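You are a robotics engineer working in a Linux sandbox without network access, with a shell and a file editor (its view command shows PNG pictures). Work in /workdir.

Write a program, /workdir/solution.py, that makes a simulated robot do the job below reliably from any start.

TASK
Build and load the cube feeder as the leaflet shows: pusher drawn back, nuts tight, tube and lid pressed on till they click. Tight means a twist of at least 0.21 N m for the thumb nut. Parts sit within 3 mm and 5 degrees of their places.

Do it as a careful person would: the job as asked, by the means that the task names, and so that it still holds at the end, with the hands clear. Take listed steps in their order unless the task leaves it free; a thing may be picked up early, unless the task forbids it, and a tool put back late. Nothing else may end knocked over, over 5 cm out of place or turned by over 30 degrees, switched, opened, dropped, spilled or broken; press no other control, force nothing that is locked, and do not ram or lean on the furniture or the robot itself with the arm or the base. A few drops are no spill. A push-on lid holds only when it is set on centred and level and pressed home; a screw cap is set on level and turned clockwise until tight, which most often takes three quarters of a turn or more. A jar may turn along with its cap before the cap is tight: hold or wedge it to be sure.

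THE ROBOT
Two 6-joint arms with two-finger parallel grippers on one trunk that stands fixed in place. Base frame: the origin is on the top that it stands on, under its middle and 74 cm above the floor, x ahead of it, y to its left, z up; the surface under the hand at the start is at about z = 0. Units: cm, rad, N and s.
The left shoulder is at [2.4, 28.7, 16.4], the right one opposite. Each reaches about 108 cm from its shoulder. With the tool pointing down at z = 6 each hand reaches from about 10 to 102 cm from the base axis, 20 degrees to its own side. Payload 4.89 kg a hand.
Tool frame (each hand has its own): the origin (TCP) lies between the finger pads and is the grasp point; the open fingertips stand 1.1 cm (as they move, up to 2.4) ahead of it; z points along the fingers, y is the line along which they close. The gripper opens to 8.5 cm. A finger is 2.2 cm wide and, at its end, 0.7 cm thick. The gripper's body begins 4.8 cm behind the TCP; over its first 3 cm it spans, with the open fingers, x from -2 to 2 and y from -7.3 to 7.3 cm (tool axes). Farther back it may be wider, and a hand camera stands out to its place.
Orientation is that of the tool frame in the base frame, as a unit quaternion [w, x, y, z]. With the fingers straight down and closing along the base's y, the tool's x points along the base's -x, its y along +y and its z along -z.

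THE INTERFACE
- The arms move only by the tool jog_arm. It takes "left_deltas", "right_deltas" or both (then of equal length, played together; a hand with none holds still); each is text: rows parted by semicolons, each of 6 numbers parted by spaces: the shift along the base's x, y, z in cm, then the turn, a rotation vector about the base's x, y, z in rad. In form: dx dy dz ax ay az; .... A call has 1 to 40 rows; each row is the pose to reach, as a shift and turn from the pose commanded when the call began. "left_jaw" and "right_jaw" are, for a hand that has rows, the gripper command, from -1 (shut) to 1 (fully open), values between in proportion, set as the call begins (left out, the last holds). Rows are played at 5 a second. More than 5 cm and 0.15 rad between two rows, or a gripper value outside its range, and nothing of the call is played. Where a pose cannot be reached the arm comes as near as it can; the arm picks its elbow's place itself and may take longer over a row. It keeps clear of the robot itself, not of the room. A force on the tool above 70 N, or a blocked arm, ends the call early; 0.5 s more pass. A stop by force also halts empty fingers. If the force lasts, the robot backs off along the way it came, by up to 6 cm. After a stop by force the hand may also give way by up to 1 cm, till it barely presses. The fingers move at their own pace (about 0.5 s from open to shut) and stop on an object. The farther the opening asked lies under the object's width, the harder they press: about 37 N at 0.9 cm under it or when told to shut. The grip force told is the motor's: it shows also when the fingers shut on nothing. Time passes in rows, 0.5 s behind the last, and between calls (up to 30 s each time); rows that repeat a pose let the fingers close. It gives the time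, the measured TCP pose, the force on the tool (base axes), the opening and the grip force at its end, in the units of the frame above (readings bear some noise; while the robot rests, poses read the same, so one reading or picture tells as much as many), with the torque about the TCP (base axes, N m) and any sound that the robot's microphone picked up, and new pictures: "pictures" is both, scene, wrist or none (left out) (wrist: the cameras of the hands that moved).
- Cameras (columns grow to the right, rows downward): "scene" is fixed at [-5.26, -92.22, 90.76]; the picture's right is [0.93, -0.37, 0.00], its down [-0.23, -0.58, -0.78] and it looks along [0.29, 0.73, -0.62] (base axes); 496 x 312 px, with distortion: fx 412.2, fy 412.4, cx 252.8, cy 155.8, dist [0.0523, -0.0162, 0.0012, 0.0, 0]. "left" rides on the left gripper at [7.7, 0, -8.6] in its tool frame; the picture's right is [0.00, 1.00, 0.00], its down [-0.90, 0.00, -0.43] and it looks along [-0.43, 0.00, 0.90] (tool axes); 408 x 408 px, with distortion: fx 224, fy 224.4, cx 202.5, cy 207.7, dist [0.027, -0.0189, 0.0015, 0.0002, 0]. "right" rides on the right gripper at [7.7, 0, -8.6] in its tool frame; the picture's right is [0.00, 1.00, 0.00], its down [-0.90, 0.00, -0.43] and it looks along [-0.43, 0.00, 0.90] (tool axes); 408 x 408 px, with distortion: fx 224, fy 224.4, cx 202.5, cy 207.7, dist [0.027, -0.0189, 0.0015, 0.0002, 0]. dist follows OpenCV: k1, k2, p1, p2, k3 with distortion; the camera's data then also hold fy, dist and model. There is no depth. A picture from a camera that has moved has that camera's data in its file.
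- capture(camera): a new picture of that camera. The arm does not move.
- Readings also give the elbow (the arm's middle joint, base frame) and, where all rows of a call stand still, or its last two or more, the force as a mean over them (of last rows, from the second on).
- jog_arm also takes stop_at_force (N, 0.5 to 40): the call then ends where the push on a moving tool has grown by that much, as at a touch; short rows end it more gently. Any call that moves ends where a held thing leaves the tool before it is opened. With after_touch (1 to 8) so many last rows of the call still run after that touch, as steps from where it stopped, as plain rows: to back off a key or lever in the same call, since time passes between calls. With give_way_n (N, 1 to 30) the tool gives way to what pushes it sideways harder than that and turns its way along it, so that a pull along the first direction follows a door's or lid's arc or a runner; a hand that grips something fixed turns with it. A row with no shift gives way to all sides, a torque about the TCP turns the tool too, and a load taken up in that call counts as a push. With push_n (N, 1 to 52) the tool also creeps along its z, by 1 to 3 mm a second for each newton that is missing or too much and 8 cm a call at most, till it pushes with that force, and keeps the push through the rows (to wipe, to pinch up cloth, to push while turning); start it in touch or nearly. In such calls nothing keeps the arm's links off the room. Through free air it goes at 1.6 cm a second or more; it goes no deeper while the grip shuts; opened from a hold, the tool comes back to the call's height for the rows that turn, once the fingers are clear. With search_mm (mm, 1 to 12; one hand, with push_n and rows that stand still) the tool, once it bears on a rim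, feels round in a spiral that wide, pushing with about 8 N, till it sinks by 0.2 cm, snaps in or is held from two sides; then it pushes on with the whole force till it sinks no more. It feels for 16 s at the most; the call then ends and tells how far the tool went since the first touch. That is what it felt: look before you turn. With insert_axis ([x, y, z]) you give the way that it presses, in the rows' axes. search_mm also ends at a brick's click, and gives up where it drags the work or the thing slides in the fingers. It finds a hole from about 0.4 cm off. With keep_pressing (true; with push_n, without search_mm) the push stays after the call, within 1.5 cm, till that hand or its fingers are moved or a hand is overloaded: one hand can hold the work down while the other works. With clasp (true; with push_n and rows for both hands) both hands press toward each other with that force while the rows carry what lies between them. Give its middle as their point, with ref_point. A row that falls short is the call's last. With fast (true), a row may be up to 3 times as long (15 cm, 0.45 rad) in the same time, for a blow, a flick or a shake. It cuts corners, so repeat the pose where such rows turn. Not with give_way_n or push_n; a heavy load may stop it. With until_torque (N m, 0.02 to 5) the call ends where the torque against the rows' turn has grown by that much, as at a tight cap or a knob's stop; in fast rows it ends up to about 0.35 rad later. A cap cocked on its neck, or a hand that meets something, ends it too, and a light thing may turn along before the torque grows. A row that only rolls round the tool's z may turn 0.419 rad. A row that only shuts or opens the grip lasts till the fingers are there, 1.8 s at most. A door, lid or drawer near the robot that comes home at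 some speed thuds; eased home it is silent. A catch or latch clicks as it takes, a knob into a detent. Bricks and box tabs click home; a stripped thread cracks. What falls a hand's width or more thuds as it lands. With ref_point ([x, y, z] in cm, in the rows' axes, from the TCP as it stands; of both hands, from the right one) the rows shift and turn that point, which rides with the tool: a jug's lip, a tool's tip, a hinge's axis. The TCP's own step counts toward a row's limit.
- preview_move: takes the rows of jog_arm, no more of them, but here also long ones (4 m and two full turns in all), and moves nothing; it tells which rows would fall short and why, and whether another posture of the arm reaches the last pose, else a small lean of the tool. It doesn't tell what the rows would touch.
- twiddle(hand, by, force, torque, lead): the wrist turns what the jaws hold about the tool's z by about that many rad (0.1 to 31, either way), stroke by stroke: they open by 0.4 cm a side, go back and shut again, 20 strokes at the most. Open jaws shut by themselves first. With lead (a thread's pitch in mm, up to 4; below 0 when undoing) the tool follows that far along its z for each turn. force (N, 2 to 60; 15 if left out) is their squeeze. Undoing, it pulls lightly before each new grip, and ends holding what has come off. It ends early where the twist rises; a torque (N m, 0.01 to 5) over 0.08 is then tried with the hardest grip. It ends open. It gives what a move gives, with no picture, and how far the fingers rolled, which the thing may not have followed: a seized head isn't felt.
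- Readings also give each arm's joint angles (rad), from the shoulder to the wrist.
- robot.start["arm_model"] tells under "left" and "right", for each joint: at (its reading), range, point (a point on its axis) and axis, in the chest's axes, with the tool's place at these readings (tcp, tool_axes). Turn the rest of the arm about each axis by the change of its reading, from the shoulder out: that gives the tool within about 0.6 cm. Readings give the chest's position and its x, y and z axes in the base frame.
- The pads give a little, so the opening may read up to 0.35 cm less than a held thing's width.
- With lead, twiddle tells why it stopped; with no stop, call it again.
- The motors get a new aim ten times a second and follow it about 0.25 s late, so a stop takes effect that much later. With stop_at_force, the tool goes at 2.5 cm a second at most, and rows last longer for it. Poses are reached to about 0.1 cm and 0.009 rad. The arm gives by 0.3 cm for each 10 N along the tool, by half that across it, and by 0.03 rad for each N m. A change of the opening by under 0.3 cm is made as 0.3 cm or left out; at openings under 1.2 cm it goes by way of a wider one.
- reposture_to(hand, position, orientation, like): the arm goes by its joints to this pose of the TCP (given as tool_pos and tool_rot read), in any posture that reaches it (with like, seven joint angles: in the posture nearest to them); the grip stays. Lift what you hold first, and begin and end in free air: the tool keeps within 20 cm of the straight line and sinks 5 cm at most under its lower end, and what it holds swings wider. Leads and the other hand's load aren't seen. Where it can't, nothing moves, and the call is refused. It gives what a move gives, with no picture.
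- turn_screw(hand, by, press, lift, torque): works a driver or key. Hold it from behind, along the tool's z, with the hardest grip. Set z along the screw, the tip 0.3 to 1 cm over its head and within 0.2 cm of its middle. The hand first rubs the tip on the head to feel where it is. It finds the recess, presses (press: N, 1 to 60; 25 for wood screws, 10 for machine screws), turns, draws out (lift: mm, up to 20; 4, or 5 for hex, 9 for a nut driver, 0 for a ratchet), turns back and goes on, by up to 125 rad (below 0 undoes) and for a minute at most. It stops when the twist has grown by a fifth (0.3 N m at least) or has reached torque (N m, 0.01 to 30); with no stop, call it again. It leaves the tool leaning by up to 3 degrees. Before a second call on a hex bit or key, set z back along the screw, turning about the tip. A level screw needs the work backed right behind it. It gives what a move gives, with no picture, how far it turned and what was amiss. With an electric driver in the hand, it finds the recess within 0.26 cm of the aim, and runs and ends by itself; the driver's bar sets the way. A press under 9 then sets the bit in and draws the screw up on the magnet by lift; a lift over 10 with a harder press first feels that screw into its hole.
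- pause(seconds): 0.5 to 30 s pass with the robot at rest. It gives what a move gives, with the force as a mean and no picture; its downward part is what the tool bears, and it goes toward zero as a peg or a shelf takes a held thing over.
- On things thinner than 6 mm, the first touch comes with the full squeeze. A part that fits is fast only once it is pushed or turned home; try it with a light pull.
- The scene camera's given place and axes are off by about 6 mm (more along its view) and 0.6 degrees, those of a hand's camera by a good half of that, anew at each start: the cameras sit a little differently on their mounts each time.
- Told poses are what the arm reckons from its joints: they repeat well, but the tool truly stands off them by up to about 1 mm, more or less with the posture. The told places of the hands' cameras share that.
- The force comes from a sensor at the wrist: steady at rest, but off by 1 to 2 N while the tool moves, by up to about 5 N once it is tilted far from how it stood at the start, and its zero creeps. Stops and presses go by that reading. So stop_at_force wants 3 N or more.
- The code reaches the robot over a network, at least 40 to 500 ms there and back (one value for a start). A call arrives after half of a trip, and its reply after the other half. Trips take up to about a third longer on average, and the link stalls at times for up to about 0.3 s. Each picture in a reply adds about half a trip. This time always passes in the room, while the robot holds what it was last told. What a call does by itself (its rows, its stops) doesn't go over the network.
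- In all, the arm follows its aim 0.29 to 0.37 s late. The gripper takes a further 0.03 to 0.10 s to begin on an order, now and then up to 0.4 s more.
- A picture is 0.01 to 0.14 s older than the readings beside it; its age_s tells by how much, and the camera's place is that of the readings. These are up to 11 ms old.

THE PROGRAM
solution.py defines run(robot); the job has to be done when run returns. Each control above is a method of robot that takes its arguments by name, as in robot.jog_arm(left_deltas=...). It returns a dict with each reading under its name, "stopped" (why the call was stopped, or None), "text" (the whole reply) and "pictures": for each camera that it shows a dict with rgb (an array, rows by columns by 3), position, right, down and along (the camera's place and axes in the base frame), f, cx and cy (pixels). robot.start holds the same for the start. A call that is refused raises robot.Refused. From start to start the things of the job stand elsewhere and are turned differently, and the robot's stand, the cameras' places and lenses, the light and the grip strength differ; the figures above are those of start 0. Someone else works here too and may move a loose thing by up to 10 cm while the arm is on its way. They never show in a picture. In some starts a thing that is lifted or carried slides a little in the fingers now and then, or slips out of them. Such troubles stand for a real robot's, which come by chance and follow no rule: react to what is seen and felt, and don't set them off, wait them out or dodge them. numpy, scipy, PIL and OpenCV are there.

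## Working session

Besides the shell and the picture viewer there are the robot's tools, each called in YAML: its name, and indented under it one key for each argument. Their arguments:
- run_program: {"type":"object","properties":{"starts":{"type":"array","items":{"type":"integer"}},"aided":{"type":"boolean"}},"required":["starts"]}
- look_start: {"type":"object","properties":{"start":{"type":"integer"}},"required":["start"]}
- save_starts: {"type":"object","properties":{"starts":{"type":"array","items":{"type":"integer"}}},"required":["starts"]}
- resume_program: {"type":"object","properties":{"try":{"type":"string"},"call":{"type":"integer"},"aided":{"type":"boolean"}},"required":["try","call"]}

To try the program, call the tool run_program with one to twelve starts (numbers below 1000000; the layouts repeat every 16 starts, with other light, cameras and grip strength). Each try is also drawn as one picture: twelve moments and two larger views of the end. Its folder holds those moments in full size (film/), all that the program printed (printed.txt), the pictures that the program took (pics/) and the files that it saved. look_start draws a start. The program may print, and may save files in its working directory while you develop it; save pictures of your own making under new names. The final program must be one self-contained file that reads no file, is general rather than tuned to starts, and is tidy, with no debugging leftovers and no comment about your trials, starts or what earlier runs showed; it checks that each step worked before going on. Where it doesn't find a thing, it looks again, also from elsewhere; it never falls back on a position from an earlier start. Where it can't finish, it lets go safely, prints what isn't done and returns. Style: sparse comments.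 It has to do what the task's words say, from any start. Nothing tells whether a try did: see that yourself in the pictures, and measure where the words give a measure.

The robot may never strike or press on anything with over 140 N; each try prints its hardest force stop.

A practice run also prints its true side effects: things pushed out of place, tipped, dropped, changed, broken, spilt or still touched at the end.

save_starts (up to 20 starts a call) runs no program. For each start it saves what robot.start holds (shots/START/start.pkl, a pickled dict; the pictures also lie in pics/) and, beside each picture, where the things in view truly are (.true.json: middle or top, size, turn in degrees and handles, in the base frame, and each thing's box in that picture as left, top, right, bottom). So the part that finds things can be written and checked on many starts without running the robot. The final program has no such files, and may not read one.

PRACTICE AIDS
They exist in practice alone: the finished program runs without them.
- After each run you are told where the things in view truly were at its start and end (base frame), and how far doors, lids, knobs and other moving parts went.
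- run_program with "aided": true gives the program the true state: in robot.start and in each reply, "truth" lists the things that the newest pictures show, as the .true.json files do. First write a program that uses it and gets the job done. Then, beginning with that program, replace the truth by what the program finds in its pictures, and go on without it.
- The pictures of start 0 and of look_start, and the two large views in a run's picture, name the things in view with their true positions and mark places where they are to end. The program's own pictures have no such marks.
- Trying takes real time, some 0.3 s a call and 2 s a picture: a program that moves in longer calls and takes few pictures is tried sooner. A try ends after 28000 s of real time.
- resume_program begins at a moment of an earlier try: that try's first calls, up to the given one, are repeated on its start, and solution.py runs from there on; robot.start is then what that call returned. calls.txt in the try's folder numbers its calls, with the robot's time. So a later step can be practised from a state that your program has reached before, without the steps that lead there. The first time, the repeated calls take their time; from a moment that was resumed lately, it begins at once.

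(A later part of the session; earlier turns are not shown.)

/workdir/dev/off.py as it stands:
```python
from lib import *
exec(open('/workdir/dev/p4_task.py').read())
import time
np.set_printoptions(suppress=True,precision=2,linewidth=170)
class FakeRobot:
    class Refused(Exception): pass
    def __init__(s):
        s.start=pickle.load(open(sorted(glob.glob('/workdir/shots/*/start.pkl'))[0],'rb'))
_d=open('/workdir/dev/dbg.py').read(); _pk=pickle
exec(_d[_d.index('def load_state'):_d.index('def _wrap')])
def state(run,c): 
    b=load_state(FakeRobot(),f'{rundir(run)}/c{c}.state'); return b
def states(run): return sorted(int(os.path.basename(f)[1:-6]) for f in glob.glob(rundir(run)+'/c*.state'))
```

run_program:
  starts: [106,107,108,109,110,111,112,113,114,115,116,117]

```text
start 106: the program ran to its end; ended at 711 s after 351 calls; force stops 0; side effects: none; picture: runs/045_start106/film.png
truly, at the start (base frame, cm): feeder base middle [37.0, -5.0, 3.8], turned -90.0 degrees; pusher middle [41.1, 8.3, 3.7], turned -8.0 degrees; bridge plate middle [27.9, 17.1, 2.1], turned -109.0 degrees; test cube middle [23.6, -35.1, 1.3], turned -125.0 degrees; test cube middle [38.0, -22.4, 2.5], turned -81.0 degrees; test cube middle [27.3, -17.9, 2.5], turned -5.0 degrees; thumb nut middle [26.0, 7.9, 2.0], turned -17.0 degrees; thumb nut middle [41.6, 24.0, 1.2], turned 27.0 degrees; cube tube middle [49.6, -10.1, 4.5], turned 173.0 degrees; tube lid middle [28.8, -28.4, 2.5], turned -93.0 degrees; feeder leaflet middle [63.0, -5.0, 13.3], turned -90.0 degrees; blue plug middle [54.2, 32.7, 0.7], turned -15.0 degrees; blue plug middle [50.8, 32.7, 0.7], turned -176.0 degrees; green plug middle [47.2, 32.7, 0.7], turned -5.0 degrees; green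 plug middle [43.8, 32.7, 0.7], turned -64.0 degrees; white plug middle [40.2, 32.7, 0.7], turned -5.0 degrees
truly, at the end (base frame, cm): feeder base middle [36.9, -4.8, 3.8], turned -90.0 degrees; pusher middle [37.0, -1.0, 4.7], turned -90.0 degrees; bridge plate middle [36.9, -6.1, 5.8], turned -90.0 degrees; test cube middle [36.8, -6.1, 6.0], turned -89.0 degrees; test cube middle [37.1, -6.1, 8.4], turned 1.0 degrees; thumb nut middle [40.9, -6.0, 6.4], turned -77.0 degrees; thumb nut middle [32.9, -6.0, 6.4], turned -14.0 degrees; cube tube middle [36.9, -6.1, 9.0], turned -179.0 degrees; tube lid middle [36.9, -6.1, 12.8], turned -89.0 degrees; white lead middle [38.5, 44.4, 0.2]; green lead middle [45.5, 44.4, 0.2]; red lead middle [31.5, 44.5, 0.2]; white plug middle [40.2, 32.7, 0.7], turned -5.0 degrees; white plug middle [36.8, 32.7, 0.7], turned -64.0 degrees; green plug middle [43.8, 32.7, 0.7], turned -64.0 degrees; green t-shirt middle [34.0, -59.3, 2.5], its own corners (two of the hem, then the upper outer ends) [[37.8, -60.8, 0.2], [33.7, -55.9, 3.9], [31.8, -48.6, 1.8], [39.2, -69.8, 0.1]], the middle of its top edge [22.1, -54.0, 0.5], 23% lying open
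The feeder is built and loaded.

start 107: the program ran to its end; ended at 640 s after 345 calls; force stops 0; side effects: none; picture: runs/045_start107/film.png
truly, at the start (base frame, cm): feeder base middle [24.2, -2.1, 3.7], turned -170.0 degrees; pusher middle [35.0, 10.0, 3.7], turned 139.0 degrees; bridge plate middle [33.3, 22.9, 2.1], turned 159.0 degrees; test cube middle [40.4, -36.2, 1.3], turned -26.0 degrees; test cube middle [37.7, -16.5, 2.5], turned -175.0 degrees; test cube middle [24.1, -29.8, 2.5], turned 170.0 degrees; thumb nut middle [41.6, 24.0, 1.0], turned 71.0 degrees; thumb nut middle [39.1, 1.8, 2.0], turned -179.0 degrees; cube tube middle [44.7, -4.9, 4.5], turned 82.0 degrees; tube lid middle [38.2, -27.8, 2.5], turned -95.0 degrees; feeder leaflet middle [58.2, -5.1, 13.3], turned -90.0 degrees; blue plug middle [49.2, 32.7, 0.7], turned -15.0 degrees; blue plug middle [45.8, 32.7, 0.7], turned -176.0 degrees; green plug middle [42.2, 32.7, 0.7], turned -5.0 degrees; green plug middle [38.8, 32.7, 0.7], turned -64.0 degrees; white plug middle [35.2, 32.7, 0.7], turned -5.0 degrees
truly, at the end (base frame, cm): feeder base middle [24.2, -1.9, 3.7], turned -170.0 degrees; pusher middle [28.0, -1.3, 4.7], turned -170.0 degrees; bridge plate middle [23.0, -2.1, 5.7], turned -170.0 degrees; test cube middle [22.9, -2.2, 5.8], turned -171.0 degrees; test cube middle [22.9, -2.1, 8.3], turned -171.0 degrees; thumb nut middle [22.3, 1.8, 6.3], turned 29.0 degrees; thumb nut middle [23.6, -6.1, 6.3], turned 143.0 degrees; cube tube middle [23.0, -2.1, 8.9], turned 99.0 degrees; tube lid middle [22.9, -2.1, 12.7], turned -81.0 degrees; green lead middle [40.5, 44.4, 0.2]; white lead middle [33.5, 44.4, 0.2]; blue lead middle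 [47.5, 44.5, 0.2]; green plug middle [38.8, 32.7, 0.7], turned -64.0 degrees; green plug middle [42.2, 32.7, 0.7], turned -5.0 degrees; white plug middle [35.2, 32.7, 0.7], turned -5.0 degrees; blue plug middle [45.8, 32.7, 0.7], turned -176.0 degrees
The feeder is built and loaded.

start 108: the program ran to its end; ended at 610 s after 312 calls; force stops 0; side effects: none; picture: runs/045_start108/film.png
truly, at the start (base frame, cm): feeder base middle [40.2, -2.0, 3.8], turned 146.0 degrees; pusher middle [45.3, 22.2, 3.7], turned 123.0 degrees; bridge plate middle [27.1, 27.7, 2.1], turned -118.0 degrees; test cube middle [20.1, -12.8, 1.3], turned -139.0 degrees; test cube middle [41.7, -20.0, 2.5], turned 111.0 degrees; test cube middle [24.7, -3.9, 2.5], turned -77.0 degrees; thumb nut middle [26.9, 7.8, 2.0], turned 13.0 degrees; thumb nut middle [44.9, 13.7, 2.0], turned -167.0 degrees; cube tube middle [47.3, -15.5, 4.5], turned 160.0 degrees; tube lid middle [35.6, -26.0, 2.5], turned 18.0 degrees; feeder leaflet middle [62.4, 0.7, 13.3], turned -89.0 degrees; blue plug middle [54.2, 37.7, 0.7], turned -15.0 degrees; blue plug middle [50.8, 37.7, 0.7], turned -176.0 degrees; green plug middle [47.2, 37.7, 0.7], turned -5.0 degrees; green plug middle [43.8, 37.7, 0.7], turned -64.0 degrees; white plug middle [40.2, 37.7, 0.7], turned -5.0 degrees
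truly, at the end (base frame, cm): feeder base middle [40.1, -1.9, 3.8], turned 146.0 degrees; pusher middle [43.3, -4.1, 4.7], turned 145.0 degrees; bridge plate middle [39.2, -1.2, 5.8], turned -35.0 degrees; test cube middle [39.1, -1.3, 6.0], turned 56.0 degrees; thumb nut middle [36.9, -4.5, 6.4], turned -18.0 degrees; thumb nut middle [41.4, 2.1, 6.4], turned 159.0 degrees; cube tube middle [39.2, -1.2, 9.0], turned 146.0 degrees; green t-shirt middle [34.0, -54.3, 2.5], its own corners (two of the hem, then the upper outer ends) [[37.8, -55.8, 0.2], [33.7, -50.9, 3.9], [31.8, -43.6, 1.8], [39.2, -64.8, 0.1]], the middle of its top edge [22.1, -49.0, 0.5], 23% lying open
Setback: the red cube had bounced toward the outlet.
The feeder is built and loaded.

start 109: the program ran to its end; ended at 675 s after 365 calls; force stops 0; side effects: none; picture: runs/045_start109/film.png
truly, at the start (base frame, cm): feeder base middle [36.0, -15.8, 3.8], turned -90.0 degrees; pusher middle [43.3, -1.6, 3.7], turned 68.0 degrees; bridge plate middle [27.2, 14.4, 1.7], turned 113.0 degrees; test cube middle [36.7, -43.3, 2.5], turned 38.0 degrees; test cube middle [35.6, -31.0, 2.5], turned -122.0 degrees; test cube middle [27.5, -42.0, 2.5], turned 7.0 degrees; thumb nut middle [45.1, -14.8, 2.0], turned 137.0 degrees; thumb nut middle [36.6, 2.8, 2.0], turned 157.0 degrees; cube tube middle [48.4, -25.7, 4.5], turned -151.0 degrees; tube lid middle [46.3, -38.5, 2.5], turned 34.0 degrees; feeder leaflet middle [62.5, -13.4, 13.3], turned -90.0 degrees; green t-shirt middle [34.0, -69.3, 2.5], its own corners (two of the hem, then the upper outer ends) [[37.8, -70.8, 0.2], [33.8, -65.9, 3.9], [31.8, -58.6, 1.8], [39.2, -79.8, 0.1]], the middle of its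 top edge [22.1, -64.0, 0.5], 23% lying open; blue plug middle [54.2, 22.7, 0.7], turned -15.0 degrees; blue plug middle [50.8, 22.7, 0.7], turned -176.0 degrees; green plug middle [47.2, 22.7, 0.7], turned -5.0 degrees; green plug middle [43.7, 22.7, 0.7], turned -64.0 degrees
truly, at the end (base frame, cm): feeder base middle [35.9, -15.7, 3.8], turned -90.0 degrees; pusher middle [35.9, -11.8, 4.7], turned -90.0 degrees; bridge plate middle [36.0, -16.8, 5.8], turned 90.0 degrees; test cube middle [35.9, -16.8, 3.5], turned 1.0 degrees; test cube middle [36.1, -16.9, 6.0], turned -89.0 degrees; test cube middle [35.9, -16.8, 8.4], turned 2.0 degrees; thumb nut middle [32.0, -16.9, 6.4], turned 161.0 degrees; thumb nut middle [40.0, -16.8, 6.4], turned 105.0 degrees; cube tube middle [36.0, -16.8, 9.0], turned -180.0 degrees; tube lid middle [36.0, -16.8, 12.8], turned 0.0 degrees; white lead middle [38.5, 34.5, 0.2]; green lead middle [45.5, 34.5, 0.2]; red lead middle [31.5, 34.5, 0.2]; blue lead middle [52.5, 34.5, 0.2]; yellow lead middle [24.5, 34.4, 0.2]; white plug middle [40.2, 22.7, 0.7], turned -5.0 degrees
The feeder is built and loaded.

start 110: the program ran to its end; ended at 699 s after 361 calls; force stops 0; side effects: none; picture: runs/045_start110/film.png
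truly, at the start (base frame, cm): feeder base middle [38.3, -0.8, 3.8], turned 141.0 degrees; pusher middle [40.3, 14.4, 3.7], turned -158.0 degrees; bridge plate middle [26.8, 21.6, 2.1], turned 82.0 degrees; test cube middle [43.2, -28.5, 2.5], turned 25.0 degrees; test cube middle [33.9, -16.1, 2.5], turned -84.0 degrees; test cube middle [27.8, -34.2, 1.3], turned 38.0 degrees; thumb nut middle [24.4, -1.0, 2.0], turned -168.0 degrees; thumb nut middle [23.8, 6.5, 2.0], turned -77.0 degrees; cube tube middle [41.7, -14.6, 4.5], turned -106.0 degrees; tube lid middle [25.5, -25.2, 2.5], turned -119.0 degrees; blue plug middle [54.2, 32.7, 0.7], turned -15.0 degrees; blue plug middle [50.8, 32.7, 0.7], turned -176.0 degrees; green plug middle [47.2, 32.7, 0.7], turned -5.0 degrees; green plug middle [43.7, 32.7, 0.7], turned -64.0 degrees; blue lead middle [52.5, 44.5, 0.2]; white plug middle [40.2, 32.7, 0.7], turned -5.0 degrees
truly, at the end (base frame, cm): feeder base middle [38.3, -0.7, 3.8], turned 141.0 degrees; pusher middle [41.3, -3.2, 4.7], turned 140.0 degrees; bridge plate middle [37.4, 0.0, 5.8], turned 141.0 degrees; test cube middle [37.3, -0.1, 6.0], turned -128.0 degrees; thumb nut middle [34.8, -3.1, 6.4], turned 155.0 degrees; thumb nut middle [39.9, 3.1, 6.4], turned -114.0 degrees; cube tube middle [37.4, 0.0, 9.0], turned -129.0 degrees; tube lid middle [37.4, 0.0, 12.8], turned -129.0 degrees; white lead middle [38.5, 44.5, 0.2]; green lead middle [45.5, 44.5, 0.2]; red lead middle [31.5, 44.5, 0.2]; white plug middle [40.2, 32.7, 0.7], turned -5.0 degrees; white plug middle [36.7, 32.7, 0.7], turned -64.0 degrees; green plug middle [43.7, 32.7, 0.7], turned -64.0 degrees; green t-shirt middle [34.0, -59.3, 2.5], its own corners (two of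 the hem, then the upper outer ends) [[37.8, -60.8, 0.2], [33.8, -55.9, 3.9], [31.8, -48.6, 1.8], [39.2, -69.8, 0.1]], the middle of its top edge [22.1, -54.0, 0.5], 23% lying open; red plug middle [33.2, 32.7, 0.7], turned -4.0 degrees
Setback: the pusher is not where it was.
Setback: the left arm was stopped: stopped in row 8 (left hand): the held thing left the tool; the commanded pose is now the measured one.
Setback: the red cube had bounced toward the outlet.
The feeder is built and loaded.

start 111: the program ran to its end; ended at 596 s after 327 calls; force stops 0; side effects: none; picture: runs/045_start111/film.png
truly, at the start (base frame, cm): feeder base middle [37.0, -4.3, 3.8], turned -90.0 degrees; pusher middle [46.5, 14.6, 3.7], turned -26.0 degrees; bridge plate middle [28.7, 16.7, 2.1], turned -169.0 degrees; test cube middle [26.6, -29.2, 2.5], turned -24.0 degrees; test cube middle [45.6, -22.9, 2.5], turned 54.0 degrees; test cube middle [42.2, -30.5, 2.5], turned 40.0 degrees; thumb nut middle [25.2, 0.6, 2.0], turned 56.0 degrees; thumb nut middle [46.4, 7.0, 2.0], turned 44.0 degrees; cube tube middle [47.0, -2.5, 4.5], turned 71.0 degrees; tube lid middle [34.7, -33.5, 2.1], turned 0.0 degrees; blue plug middle [54.2, 32.7, 0.7], turned -15.0 degrees; feeder leaflet middle [62.9, -9.6, 13.3], turned -92.0 degrees; blue plug middle [50.8, 32.7, 0.7], turned -176.0 degrees; green plug middle [47.2, 32.7, 0.7], turned -5.0 degrees; green plug middle [43.8, 32.7, 0.7], turned -64.0 degrees; white plug middle [40.2, 32.7, 0.7], turned -5.0 degrees
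truly, at the end (base frame, cm): feeder base middle [36.9, -4.1, 3.8], turned -91.0 degrees; pusher middle [36.9, -0.2, 4.7], turned -91.0 degrees; bridge plate middle [36.8, -5.3, 5.8], turned -91.0 degrees; test cube middle [36.9, -5.3, 3.5], turned -1.0 degrees; test cube middle [36.8, -5.2, 6.0], turned 88.0 degrees; test cube middle [36.8, -5.3, 8.4], turned -4.0 degrees; thumb nut middle [40.9, -5.4, 6.4], turned 14.0 degrees; thumb nut middle [32.9, -5.3, 6.4], turned -110.0 degrees; cube tube middle [36.8, -5.3, 9.0], turned 88.0 degrees; tube lid middle [36.8, -5.3, 12.8], turned -2.0 degrees; red lead middle [31.5, 44.5, 0.2]; white plug middle [40.2, 32.7, 0.7], turned -5.0 degrees; white plug middle [36.8, 32.7, 0.7], turned -64.0 degrees; green plug middle [43.8, 32.7, 0.7], turned -64.0 degrees; green t-shirt middle [34.0, -59.3, 2.5], its own corners (two of the hem, then the upper outer ends) [[37.8, -60.8, 0.2], [33.7, -55.9, 3.9], [31.8, -48.6, 1.8], [39.2, -69.8, 0.1]], the middle of its top edge [22.1, -54.0, 0.5], 23% lying open; red plug middle [33.2, 32.7, 0.7], turned -4.0 degrees
The feeder is built and loaded.

start 112: the program ran to its end; ended at 767 s after 362 calls; force stops 0; side effects: none; picture: runs/045_start112/film.png
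truly, at the start (base frame, cm): feeder base middle [37.6, -0.9, 3.8], turned -92.0 degrees; pusher middle [35.8, 15.8, 3.7], turned 96.0 degrees; bridge plate middle [26.9, 4.2, 2.1], turned -175.0 degrees; test cube middle [53.2, -26.0, 1.3], turned 178.0 degrees; test cube middle [45.4, -21.3, 2.5], turned 41.0 degrees; test cube middle [24.8, -16.1, 2.5], turned 78.0 degrees; thumb nut middle [27.5, 15.7, 2.0], turned -2.0 degrees; thumb nut middle [26.8, 22.3, 2.0], turned 45.0 degrees; cube tube middle [48.9, -3.5, 4.5], turned -125.0 degrees; tube lid middle [30.5, -26.4, 2.5], turned -29.0 degrees; feeder leaflet middle [63.1, 2.7, 13.3], turned -90.0 degrees; blue plug middle [50.8, 37.7, 0.7], turned -176.0 degrees; blue plug middle [54.2, 37.7, 0.7], turned -15.0 degrees; green plug middle [47.2, 37.7, 0.7], turned -5.0 degrees; green plug middle [43.8, 37.7, 0.7], turned -64.0 degrees; white plug middle [40.2, 37.7, 0.7], turned -5.0 degrees
truly, at the end (base frame, cm): feeder base middle [37.5, -1.0, 3.8], turned -93.0 degrees; pusher middle [37.7, 2.9, 4.7], turned -93.0 degrees; bridge plate middle [37.5, -2.1, 5.8], turned -93.0 degrees; test cube middle [37.7, -2.2, 3.5], turned 144.0 degrees; test cube middle [37.5, -2.2, 6.0], turned -4.0 degrees; test cube middle [37.5, -2.0, 8.4], turned 87.0 degrees; thumb nut middle [33.5, -2.0, 6.4], turned -51.0 degrees; thumb nut middle [41.5, -2.4, 6.4], turned -51.0 degrees; cube tube middle [37.5, -2.1, 9.0], turned -92.0 degrees; tube lid middle [37.5, -2.1, 12.8], turned -2.0 degrees; white plug middle [40.2, 37.7, 0.7], turned -5.0 degrees; green t-shirt middle [34.0, -54.3, 2.5], its own corners (two of the hem, then the upper outer ends) [[37.8, -55.8, 0.2], [33.7, -50.9, 3.9], [31.8, -43.6,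 1.8], [39.2, -64.8, 0.1]], the middle of its top edge [22.1, -49.0, 0.5], 23% lying open; white plug middle [36.8, 37.7, 0.7], turned -64.0 degrees; green plug middle [43.8, 37.7, 0.7], turned -64.0 degrees; green plug middle [47.2, 37.7, 0.7], turned -5.0 degrees; blue plug middle [50.8, 37.7, 0.7], turned -176.0 degrees
Setback: the red cube had bounced toward the outlet.
The feeder is built and loaded.

start 113: the program ran to its end; ended at 747 s after 339 calls; force stops 0; side effects: none; picture: runs/045_start113/film.png
truly, at the start (base frame, cm): feeder base middle [37.0, -10.0, 3.8], turned -90.0 degrees; pusher middle [28.8, 9.8, 3.7], turned 129.0 degrees; bridge plate middle [29.8, 20.3, 1.8], turned 139.0 degrees; test cube middle [30.4, -22.2, 2.5], turned -120.0 degrees; test cube middle [44.0, -21.6, 2.5], turned 99.0 degrees; test cube middle [32.6, -28.6, 2.5], turned -6.0 degrees; thumb nut middle [24.7, -3.0, 2.0], turned -82.0 degrees; thumb nut middle [45.7, -7.7, 2.0], turned 11.0 degrees; cube tube middle [47.4, -15.7, 4.5], turned 27.0 degrees; tube lid middle [51.1, -36.2, 2.1], turned 14.0 degrees; feeder leaflet middle [63.0, -10.0, 13.3], turned -90.0 degrees; blue plug middle [54.2, 27.7, 0.7], turned -15.0 degrees; blue plug middle [50.8, 27.7, 0.7], turned -176.0 degrees; green plug middle [47.2, 27.7, 0.7], turned -5.0 degrees; green plug middle [43.7, 27.7, 0.7], turned -64.0 degrees; white plug middle [40.2, 27.7, 0.7], turned -5.0 degrees
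truly, at the end (base frame, cm): feeder base middle [36.9, -9.8, 3.8], turned -90.0 degrees; pusher middle [36.9, -5.9, 4.7], turned -90.0 degrees; bridge plate middle [37.0, -11.0, 5.8], turned 90.0 degrees; test cube middle [37.0, -10.9, 3.5], turned 180.0 degrees; test cube middle [37.1, -10.8, 6.0], turned 0.0 degrees; test cube middle [37.1, -11.1, 8.4], turned 0.0 degrees; thumb nut middle [32.9, -11.0, 6.4], turned -136.0 degrees; thumb nut middle [40.9, -11.0, 6.4], turned -47.0 degrees; cube tube middle [37.0, -11.0, 9.0], turned 0.0 degrees; tube lid middle [37.0, -11.0, 12.8], turned 0.0 degrees; white lead middle [38.5, 39.5, 0.2]; green lead middle [45.5, 39.5, 0.2]; red lead middle [31.5, 39.5, 0.2]; blue lead middle [52.5, 39.5, 0.2]; white plug middle [40.2, 27.7, 0.7], turned -5.0 degrees; white plug middle [36.7, 27.7, 0.7], turned -64.0 degrees
The feeder is built and loaded.

start 114: the program ran to its end; ended at 626 s after 344 calls; force stops 0; side effects: none; picture: runs/045_start114/film.png
truly, at the start (base frame, cm): feeder base middle [28.7, -5.6, 3.8], turned 26.0 degrees; pusher middle [44.4, 22.0, 3.7], turned -37.0 degrees; bridge plate middle [26.4, 18.2, 2.1], turned 23.0 degrees; test cube middle [47.9, -30.5, 2.5], turned -106.0 degrees; test cube middle [38.4, -20.6, 2.5], turned -61.0 degrees; test cube middle [40.7, -28.7, 2.5], turned 106.0 degrees; thumb nut middle [40.7, 15.1, 2.0], turned -73.0 degrees; thumb nut middle [34.8, 12.5, 2.0], turned -64.0 degrees; cube tube middle [46.8, -8.3, 4.5], turned -3.0 degrees; tube lid middle [23.5, -19.5, 2.2], turned 138.0 degrees; feeder leaflet middle [63.0, -5.0, 13.3], turned -90.0 degrees; blue plug middle [54.2, 32.7, 0.7], turned -15.0 degrees; blue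 plug middle [50.8, 32.7, 0.7], turned -176.0 degrees; green plug middle [47.2, 32.7, 0.7], turned -5.0 degrees; green plug middle [43.8, 32.7, 0.7], turned -64.0 degrees; blue lead middle [52.5, 44.5, 0.2]
truly, at the end (base frame, cm): feeder base middle [28.7, -5.5, 3.8], turned 27.0 degrees; pusher middle [25.3, -7.3, 4.7], turned 27.0 degrees; bridge plate middle [29.8, -5.1, 5.8], turned 27.0 degrees; test cube middle [29.8, -5.2, 5.9], turned -63.0 degrees; test cube middle [29.7, -5.1, 8.4], turned 117.0 degrees; thumb nut middle [31.6, -8.6, 6.4], turned -138.0 degrees; thumb nut middle [28.0, -1.4, 6.4], turned -142.0 degrees; cube tube middle [29.8, -5.1, 9.0], turned 27.0 degrees; tube lid middle [29.8, -5.1, 12.8], turned 117.0 degrees; white lead middle [38.5, 44.4, 0.2]; green lead middle [45.5, 44.4, 0.2]; red lead middle [31.5, 44.5, 0.2]; white plug middle [40.2, 32.7, 0.7], turned -5.0 degrees; white plug middle [36.8, 32.7, 0.7], turned -64.0 degrees; green plug middle [43.8, 32.7, 0.7], turned -64.0 degrees; green t-shirt middle [34.0, -59.3, 2.5], its own corners (two of the hem, then the upper outer ends) [[37.8, -60.8, 0.2], [33.7, -55.9, 3.9], [31.8, -48.6, 1.8], [39.2, -69.8, 0.1]], the middle of its top edge [22.1, -54.0, 0.5], 23% lying open
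Setback: the lid has moved.
The feeder is built and loaded.

start 115: the program ran to its end; ended at 884 s after 430 calls; force stops 0; side effects: none; picture: runs/045_start115/film.png
truly, at the start (base frame, cm): feeder base middle [42.0, 2.5, 3.8], turned 178.0 degrees; pusher middle [28.4, 2.4, 3.7], turned 87.0 degrees; bridge plate middle [24.0, 22.7, 1.7], turned -40.0 degrees; test cube middle [40.3, -35.8, 1.3], turned 17.0 degrees; test cube middle [51.9, -22.1, 1.3], turned 83.0 degrees; test cube middle [30.4, -32.9, 2.5], turned -43.0 degrees; thumb nut middle [38.5, 14.7, 2.0], turned -72.0 degrees; thumb nut middle [43.9, 24.2, 1.0], turned -16.0 degrees; cube tube middle [34.4, -23.4, 4.5], turned 126.0 degrees; tube lid middle [23.1, -29.1, 2.3], turned -110.0 degrees; feeder leaflet middle [63.0, -5.0, 13.3], turned -90.0 degrees; blue plug middle [54.2, 32.7, 0.7], turned -15.0 degrees; blue plug middle [50.8, 32.7, 0.7], turned -176.0 degrees; green plug middle [47.2, 32.7, 0.7], turned -5.0 degrees; green plug middle [43.8, 32.7, 0.7], turned -64.0 degrees; white plug middle [40.2, 32.7, 0.7], turned -5.0 degrees
truly, at the end (base frame, cm): feeder base middle [41.9, 2.5, 3.8], turned 178.0 degrees; pusher middle [45.8, 2.3, 4.7], turned 178.0 degrees; bridge plate middle [40.8, 2.6, 5.8], turned -2.0 degrees; test cube middle [40.7, 2.5, 6.0], turned 88.0 degrees; test cube middle [40.7, 2.6, 8.4], turned -3.0 degrees; thumb nut middle [40.6, -1.4, 6.4], turned -46.0 degrees; thumb nut middle [40.9, 6.5, 6.4], turned -51.0 degrees; cube tube middle [40.8, 2.6, 9.0], turned 88.0 degrees; tube lid middle [40.8, 2.6, 12.8], turned -92.0 degrees; white plug middle [36.8, 32.7, 0.7], turned -64.0 degrees; green t-shirt middle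 [34.0, -59.3, 2.5], its own corners (two of the hem, then the upper outer ends) [[37.8, -60.8, 0.2], [33.7, -55.9, 3.9], [31.8, -48.6, 1.8], [39.2, -69.8, 0.1]], the middle of its top edge [22.1, -54.0, 0.5], 23% lying open; red plug middle [33.2, 32.7, 0.7], turned -4.0 degrees; red plug middle [29.8, 32.7, 0.7], turned -84.0 degrees; yellow lead middle [24.5, 44.4, 0.2]; yellow plug middle [26.2, 32.7, 0.7], turned -42.0 degrees; yellow plug middle [22.7, 32.7, 0.7], turned -11.0 degrees
The feeder is built and loaded.

start 116: the program ran to its end; ended at 761 s after 377 calls; force stops 0; side effects: none; picture: runs/045_start116/film.png
truly, at the start (base frame, cm): feeder base middle [37.0, -5.0, 3.8], turned -90.0 degrees; pusher middle [45.5, 13.5, 3.7], turned -26.0 degrees; bridge plate middle [23.6, 18.6, 2.0], turned -80.0 degrees; test cube middle [21.3, -30.6, 1.3], turned 90.0 degrees; test cube middle [45.4, -24.8, 2.5], turned -40.0 degrees; test cube middle [26.3, -9.1, 2.5], turned 137.0 degrees; thumb nut middle [24.7, 5.9, 2.0], turned 166.0 degrees; thumb nut middle [33.7, 23.8, 1.3], turned 4.0 degrees; cube tube middle [49.1, -6.9, 4.5], turned -69.0 degrees; tube lid middle [50.8, -32.6, 2.1], turned -151.0 degrees; feeder leaflet middle [63.3, -6.3, 13.3], turned -91.0 degrees; blue plug middle [54.2, 32.7, 0.7], turned -15.0 degrees; blue plug middle [50.8, 32.7, 0.7], turned -176.0 degrees; green plug middle [47.2, 32.7, 0.7], turned -5.0 degrees; green plug middle [43.7, 32.7, 0.7], turned -64.0 degrees; white plug middle [40.2, 32.7, 0.7], turned -5.0 degrees
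truly, at the end (base frame, cm): feeder base middle [36.9, -4.8, 3.8], turned -90.0 degrees; pusher middle [37.0, -0.9, 4.7], turned -90.0 degrees; bridge plate middle [36.9, -6.0, 5.8], turned -90.0 degrees; test cube middle [36.8, -6.1, 8.4], turned 89.0 degrees; thumb nut middle [40.9, -6.0, 6.4], turned 102.0 degrees; thumb nut middle [32.9, -6.0, 6.4], turned -47.0 degrees; cube tube middle [36.9, -6.0, 9.0], turned -90.0 degrees; tube lid middle [36.9, -6.0, 12.8], turned -180.0 degrees; white lead middle [38.5, 44.5, 0.2]; green lead middle [45.5, 44.5, 0.2]; white plug middle [40.2, 32.7, 0.7], turned -5.0 degrees; white plug middle [36.7, 32.7, 0.7], turned -64.0 degrees; green plug middle [43.7, 32.7, 0.7], turned -64.0 degrees; green t-shirt middle [34.0, -59.3, 2.5], its own corners (two of the hem, then the upper outer ends) [[37.8, -60.8, 0.2], [33.8, -55.9, 3.9], [31.8, -48.6, 1.8], [39.2, -69.8, 0.1]], the middle of its top edge [22.1, -54.0, 0.5], 23% lying open; red plug middle [33.2, 32.7, 0.7], turned -4.0 degrees; green plug middle [47.2, 32.7, 0.7], turned -5.0 degrees
Setback: the bridge has moved.
The feeder is built and loaded.

start 117: the program ran to its end; ended at 901 s after 386 calls; force stops 0; side effects: none; picture: runs/045_start117/film.png
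truly, at the start (base frame, cm): feeder base middle [37.0, -15.0, 3.8], turned -90.0 degrees; pusher middle [39.6, 7.2, 3.7], turned -127.0 degrees; bridge plate middle [30.2, 16.1, 0.9], turned 96.0 degrees; test cube middle [31.9, -42.8, 2.5], turned -92.0 degrees; test cube middle [48.2, -11.5, 2.5], turned -63.0 degrees; test cube middle [44.0, -42.1, 2.5], turned 25.0 degrees; thumb nut middle [25.9, -4.8, 2.0], turned 16.0 degrees; thumb nut middle [22.2, 7.2, 1.5], turned 94.0 degrees; cube tube middle [46.8, -2.8, 4.5], turned -85.0 degrees; tube lid middle [50.1, -42.0, 2.2], turned 100.0 degrees; blue plug middle [54.2, 22.7, 0.7], turned -15.0 degrees; blue plug middle [50.8, 22.7, 0.7], turned -176.0 degrees; feeder leaflet middle [63.0, -14.2, 13.3], turned -91.0 degrees; green plug middle [47.2, 22.7, 0.7], turned -5.0 degrees; green plug middle [43.8, 22.7, 0.7], turned -64.0 degrees; white plug middle [40.2, 22.7, 0.7], turned -5.0 degrees
truly, at the end (base frame, cm): feeder base middle [36.9, -14.9, 3.8], turned -90.0 degrees; pusher middle [37.0, -11.1, 4.7], turned -90.0 degrees; bridge plate middle [36.9, -16.2, 5.8], turned 89.0 degrees; test cube middle [37.0, -16.5, 3.5], turned -91.0 degrees; test cube middle [37.0, -16.1, 6.0], turned 0.0 degrees; test cube middle [36.9, -16.1, 8.4], turned 0.0 degrees; thumb nut middle [40.9, -16.2, 6.4], turned -46.0 degrees; thumb nut middle [32.9, -16.1, 6.4], turned 101.0 degrees; cube tube middle [36.9, -16.2, 9.0], turned -91.0 degrees; tube lid middle [36.9, -16.2, 12.8], turned 89.0 degrees; white lead middle [38.5, 34.4, 0.2]; green lead middle [45.5, 34.4, 0.2]; red lead middle [31.5, 34.5, 0.2]; blue lead middle [52.5, 34.5, 0.2]; yellow lead middle [24.5, 34.4, 0.2]; white plug middle [40.2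, 22.7, 0.7], turned -5.0 degrees
Setback: the tube is not where it was.
Setback: the tube has moved.
The feeder is built and loaded.
```

View /workdir/runs/045_start108/film.png

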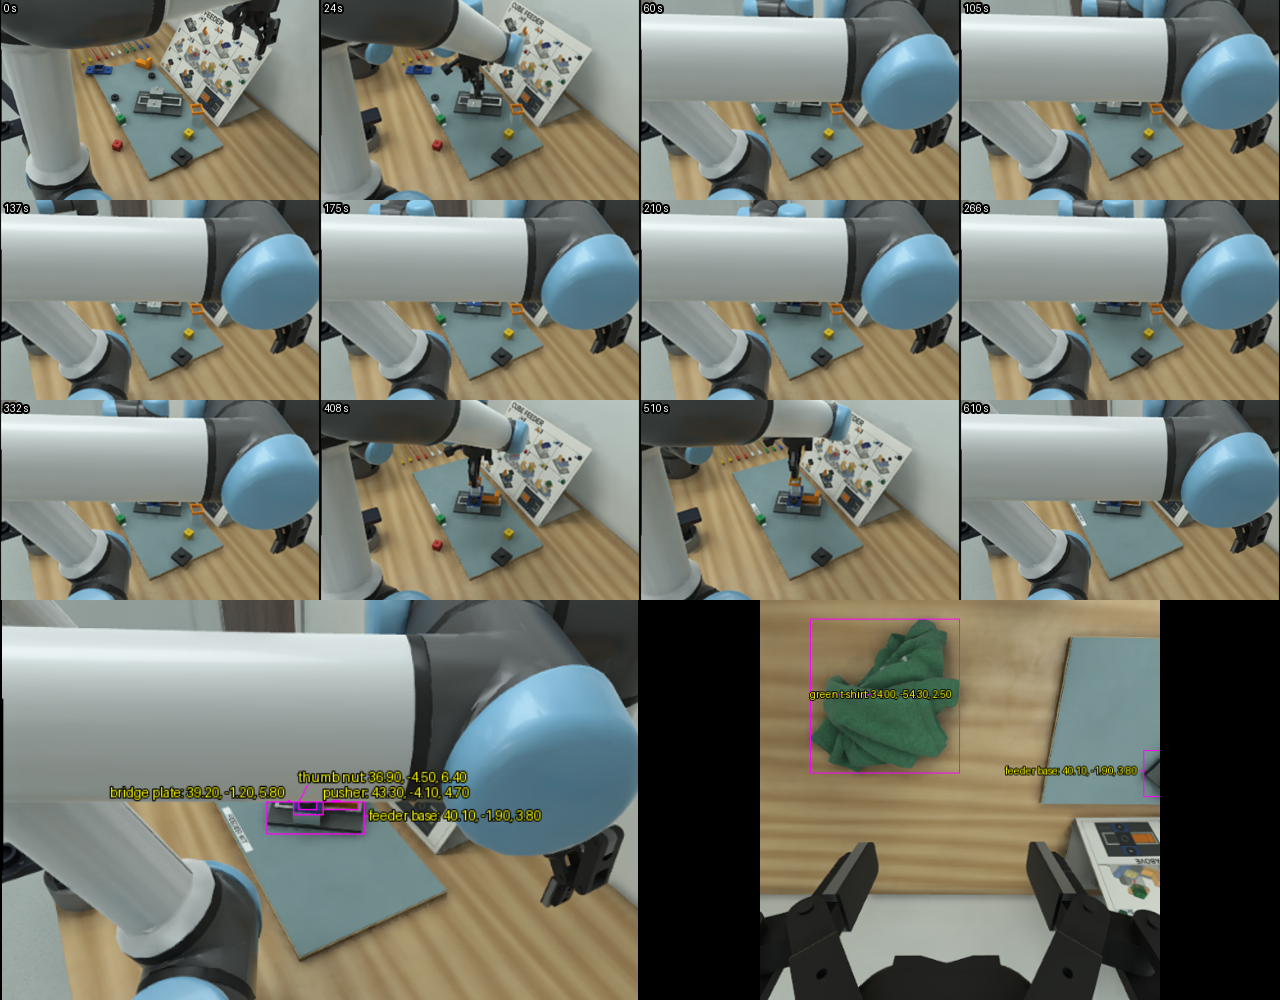

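```bash
cd /workdir/dev; cat t7.py; ls ../runs/045_start117 ../runs/045_start117/pics | tail -42 | tr '\n' ' '
```

```text
from off import *
import json
def picview(f):
    d=json.load(open(f)); d['rgb']=cv2.imread(f[:-5]+'.png')[...,::-1].copy()
    v=View(d,np.eye(4),8.5,Eye()); v.rgb=d['rgb']; return v
def rect(v,T,h=2.4,n=300):
    g=np.linspace(-h,h,n); X,Y=np.meshgrid(g,-g)
    im=cv2.remap(v.rgb,v.project(apply(T,np.c_[X.ravel(),Y.ravel(),np.full(X.size,2.5)])).reshape(n,n,2).astype(np.float32),None,cv2.INTER_CUBIC)
    return (255*(im/255.)**0.6).astype(np.uint8)
if __name__=='__main__':
    save([rect(picview(f'/workdir/runs/035_start100/pics/{n}_right.json'),pose((37,-6,2.2),(0,0,-PI/2))) for n in (360,362,385,387)],4)
362_right.json 362_right.png 364_right.json 364_right.png 366_right.json 366_right.png 369_right.json 369_right.png 371_right.json 371_right.png 379_right.json 379_right.png 387_right.json 387_right.png 389_right.json 389_right.png 392_right.json 392_right.png 394_right.json 394_right.png 396_right.json 396_right.png 398_right.json 398_right.png 405_right.json 405_right.png 410_right.json 410_right.png 413_right.json 413_right.png 415_right.json 415_right.png 421_right.json 421_right.png 429_right.json 429_right.png 431_right.json 431_right.png 433_right.json 433_right.png 435_right.json 435_right.png 
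```

```bash
cd /workdir; cmp solution.py dev/final_b.py && echo same; wc -l solution.py; ls runs | tail -15; cat dev/t7.py; ls runs/045_start117; cat runs/045_start117/printed.txt | head -30; ls runs/045_start117/pics | tail -60
```

```text
same
2238 solution.py
042_start203
043_start203
044_start7
045_start106
045_start107
045_start108
045_start109
045_start110
045_start111
045_start112
045_start113
045_start114
045_start115
045_start116
045_start117
from off import *
import json
def picview(f):
    d=json.load(open(f)); d['rgb']=cv2.imread(f[:-5]+'.png')[...,::-1].copy()
    v=View(d,np.eye(4),8.5,Eye()); v.rgb=d['rgb']; return v
def rect(v,T,h=2.4,n=300):
    g=np.linspace(-h,h,n); X,Y=np.meshgrid(g,-g)
    im=cv2.remap(v.rgb,v.project(apply(T,np.c_[X.ravel(),Y.ravel(),np.full(X.size,2.5)])).reshape(n,n,2).astype(np.float32),None,cv2.INTER_CUBIC)
    return (255*(im/255.)**0.6).astype(np.uint8)
if __name__=='__main__':
    save([rect(picview(f'/workdir/runs/035_start100/pics/{n}_right.json'),pose((37,-6,2.2),(0,0,-PI/2))) for n in (360,362,385,387)],4)
calls.txt
film
film.png
pics
printed.txt
solution.py
Setback: the tube is not where it was.
Setback: the tube has moved.
The feeder is built and loaded.
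323_right.json
323_right.png
331_right.json
331_right.png
333_right.json
333_right.png
335_right.json
335_right.png
337_right.json
337_right.png
339_right.json
339_right.png
341_right.json
341_right.png
348_right.json
348_right.png
360_right.json
360_right.png
362_right.json
362_right.png
364_right.json
364_right.png
366_right.json
366_right.png
369_right.json
369_right.png
371_right.json
371_right.png
379_right.json
379_right.png
387_right.json
387_right.png
389_right.json
389_right.png
392_right.json
392_right.png
394_right.json
394_right.png
396_right.json
396_right.png
398_right.json
398_right.png
405_right.json
405_right.png
410_right.json
410_right.png
413_right.json
413_right.png
415_right.json
415_right.png
421_right.json
421_right.png
429_right.json
429_right.png
431_right.json
431_right.png
433_right.json
433_right.png
435_right.json
435_right.png
```

```bash
cd /workdir/dev; grep -n "def \|^class \|^[A-Z_]* *=" p4_task.py
```

```text
5:ORDER = ("pusher", "bridge", "first nut", "second nut", "tube", "red cube", "yellow cube", "green cube", "lid")
9:MOST_FAILURES = 14
11:CLOSE_UPS = ((-1, 4.5, 15), (-8, -4.5, 15))
12:FEEDER_LEVELS = BOARD_TOP + np.array([FLOOR, 2.3, BLOCK_TOP, SOCKET_TOP, DECK + TUBE_HEIGHT])
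13:PLATE_SPOTS = [(x, y, FLOOR + 1) for x in (-7, -4, 6.5) for y in (-4, 4)] + [(5.2, 0, FLOOR + 1)]
14:LEVEL = (1, 1, 0.001, 1e-4, 1e-4, 0.2)
17:def note(*words):
21:class Hands:
24:    def __init__(self, robot):
32:    def outline(arm, first, last=None):
41:    def route(self, arm, start, goal, roll, width):
64:    def travel(self, arm, goal, width=None):
82:    def detour(self, arm, goal, width):
103:    def take_turn(self, arm):
110:    def leaning(self, arm, point, lean):
115:    def view_poses(self, arm, point, offsets, yaw):
126:    def look_at(self, arm, point, offsets, yaw=0.0):
135:    def arms_near(self, point, bias=0.0):
140:class Finder(Hands):
143:    def survey(self, x=36.0, height=42.0):
155:    def sight_base(self, views):
168:    def move_base(self, T):
174:    def track_base(self, views, held=(), spread=FLAT):
184:    def check_base(self, arm, views, strict=False):
190:    def find_base(self, arm):
197:    def calibrate_arm(self, arm):
213:    def take_stock(self):
232:    def blockers_for(self, part, on_feeder=None):
240:    def loose_parts(self):
243:    def sight(self, part, views, least, near=None, on_feeder=False):
282:    def search(self, part):
298:    def lose(self, part, where=None):
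302:    def doubt(self, part):
306:    def review(self, views):
316:    def round_up(self, wanted):
326:    def overlook(self, arm, part):
333:    def examine(self, arm, part):
349:    def steadied(self, part, T, views, blockers=()):
359:    def track(self, part, views, held=()):
370:class Handler(Finder):
373:    def grasp_room(self, part, grasp, T):
386:    def reachable(arm, tool):
389:    def pick(self, arm, part, grasp, views):
415:    def centred(grip, grasp):
421:    def lift(arm):
425:    def check_grip(arm, view):
435:    def release(self, arm):
440:    def free_spots(self, arm, part, near):
458:    def landings(self, arm, part, grasp, R, spots, tool):
466:    def transfers(self, arm, part, T, stage, patience):
476:    def moving_plan(self, arm, part):
489:    def relocate(self, arm, part, views):
497:    def set_down(self, arm, T):
512:    def drags(self, part):
529:    def dislodge(self, part):
540:    def put_aside(self, arm):
550:class Builder(Handler):
556:    def home_of(self, part):
570:    def place_of(self, part):
579:    def fitting_plan(self, arm, part):
604:    def lies_in_place(self, part):
611:    def arm_for(self, part):
619:    def fetch(self, part):
642:    def make_room(self, part):
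651:    def line_up(self, arm, symmetry):
675:    def slide_in(self, arm, goal, force, slack):
689:    def seat_pusher(self, arm, goal):
709:    def seat_bridge(self, arm, goal):
712:    def seat_nut(self, arm, goal):
717:    def clicks(self):
721:    def check_clicks(self):
727:    def snap_in(self, arm, goal):
738:    def seat_cube(self, arm, goal):
744:    def over_nut(self, part, turn, tips):
748:    def run_down(self, arm, part):
768:    def wrench(self, arm, part):
795:    def tighten(self, arm, part):
805:    def confirm(self, arm, part):
827:    def confirm_cube(self, arm, part):
844:    def work_pusher(self, stroke):
849:    def square_up(self, part, tipped, ahead, aside, turn):
871:    def nudge_back(self, part, ahead):
890:    def shove_back(self):
921:    def fit(self, part):
934:    def recover(self):
951:    def attempt(self, step, *arguments):
964:    def build(self):
980:    def withdraw(self):
994:def run(robot):
```

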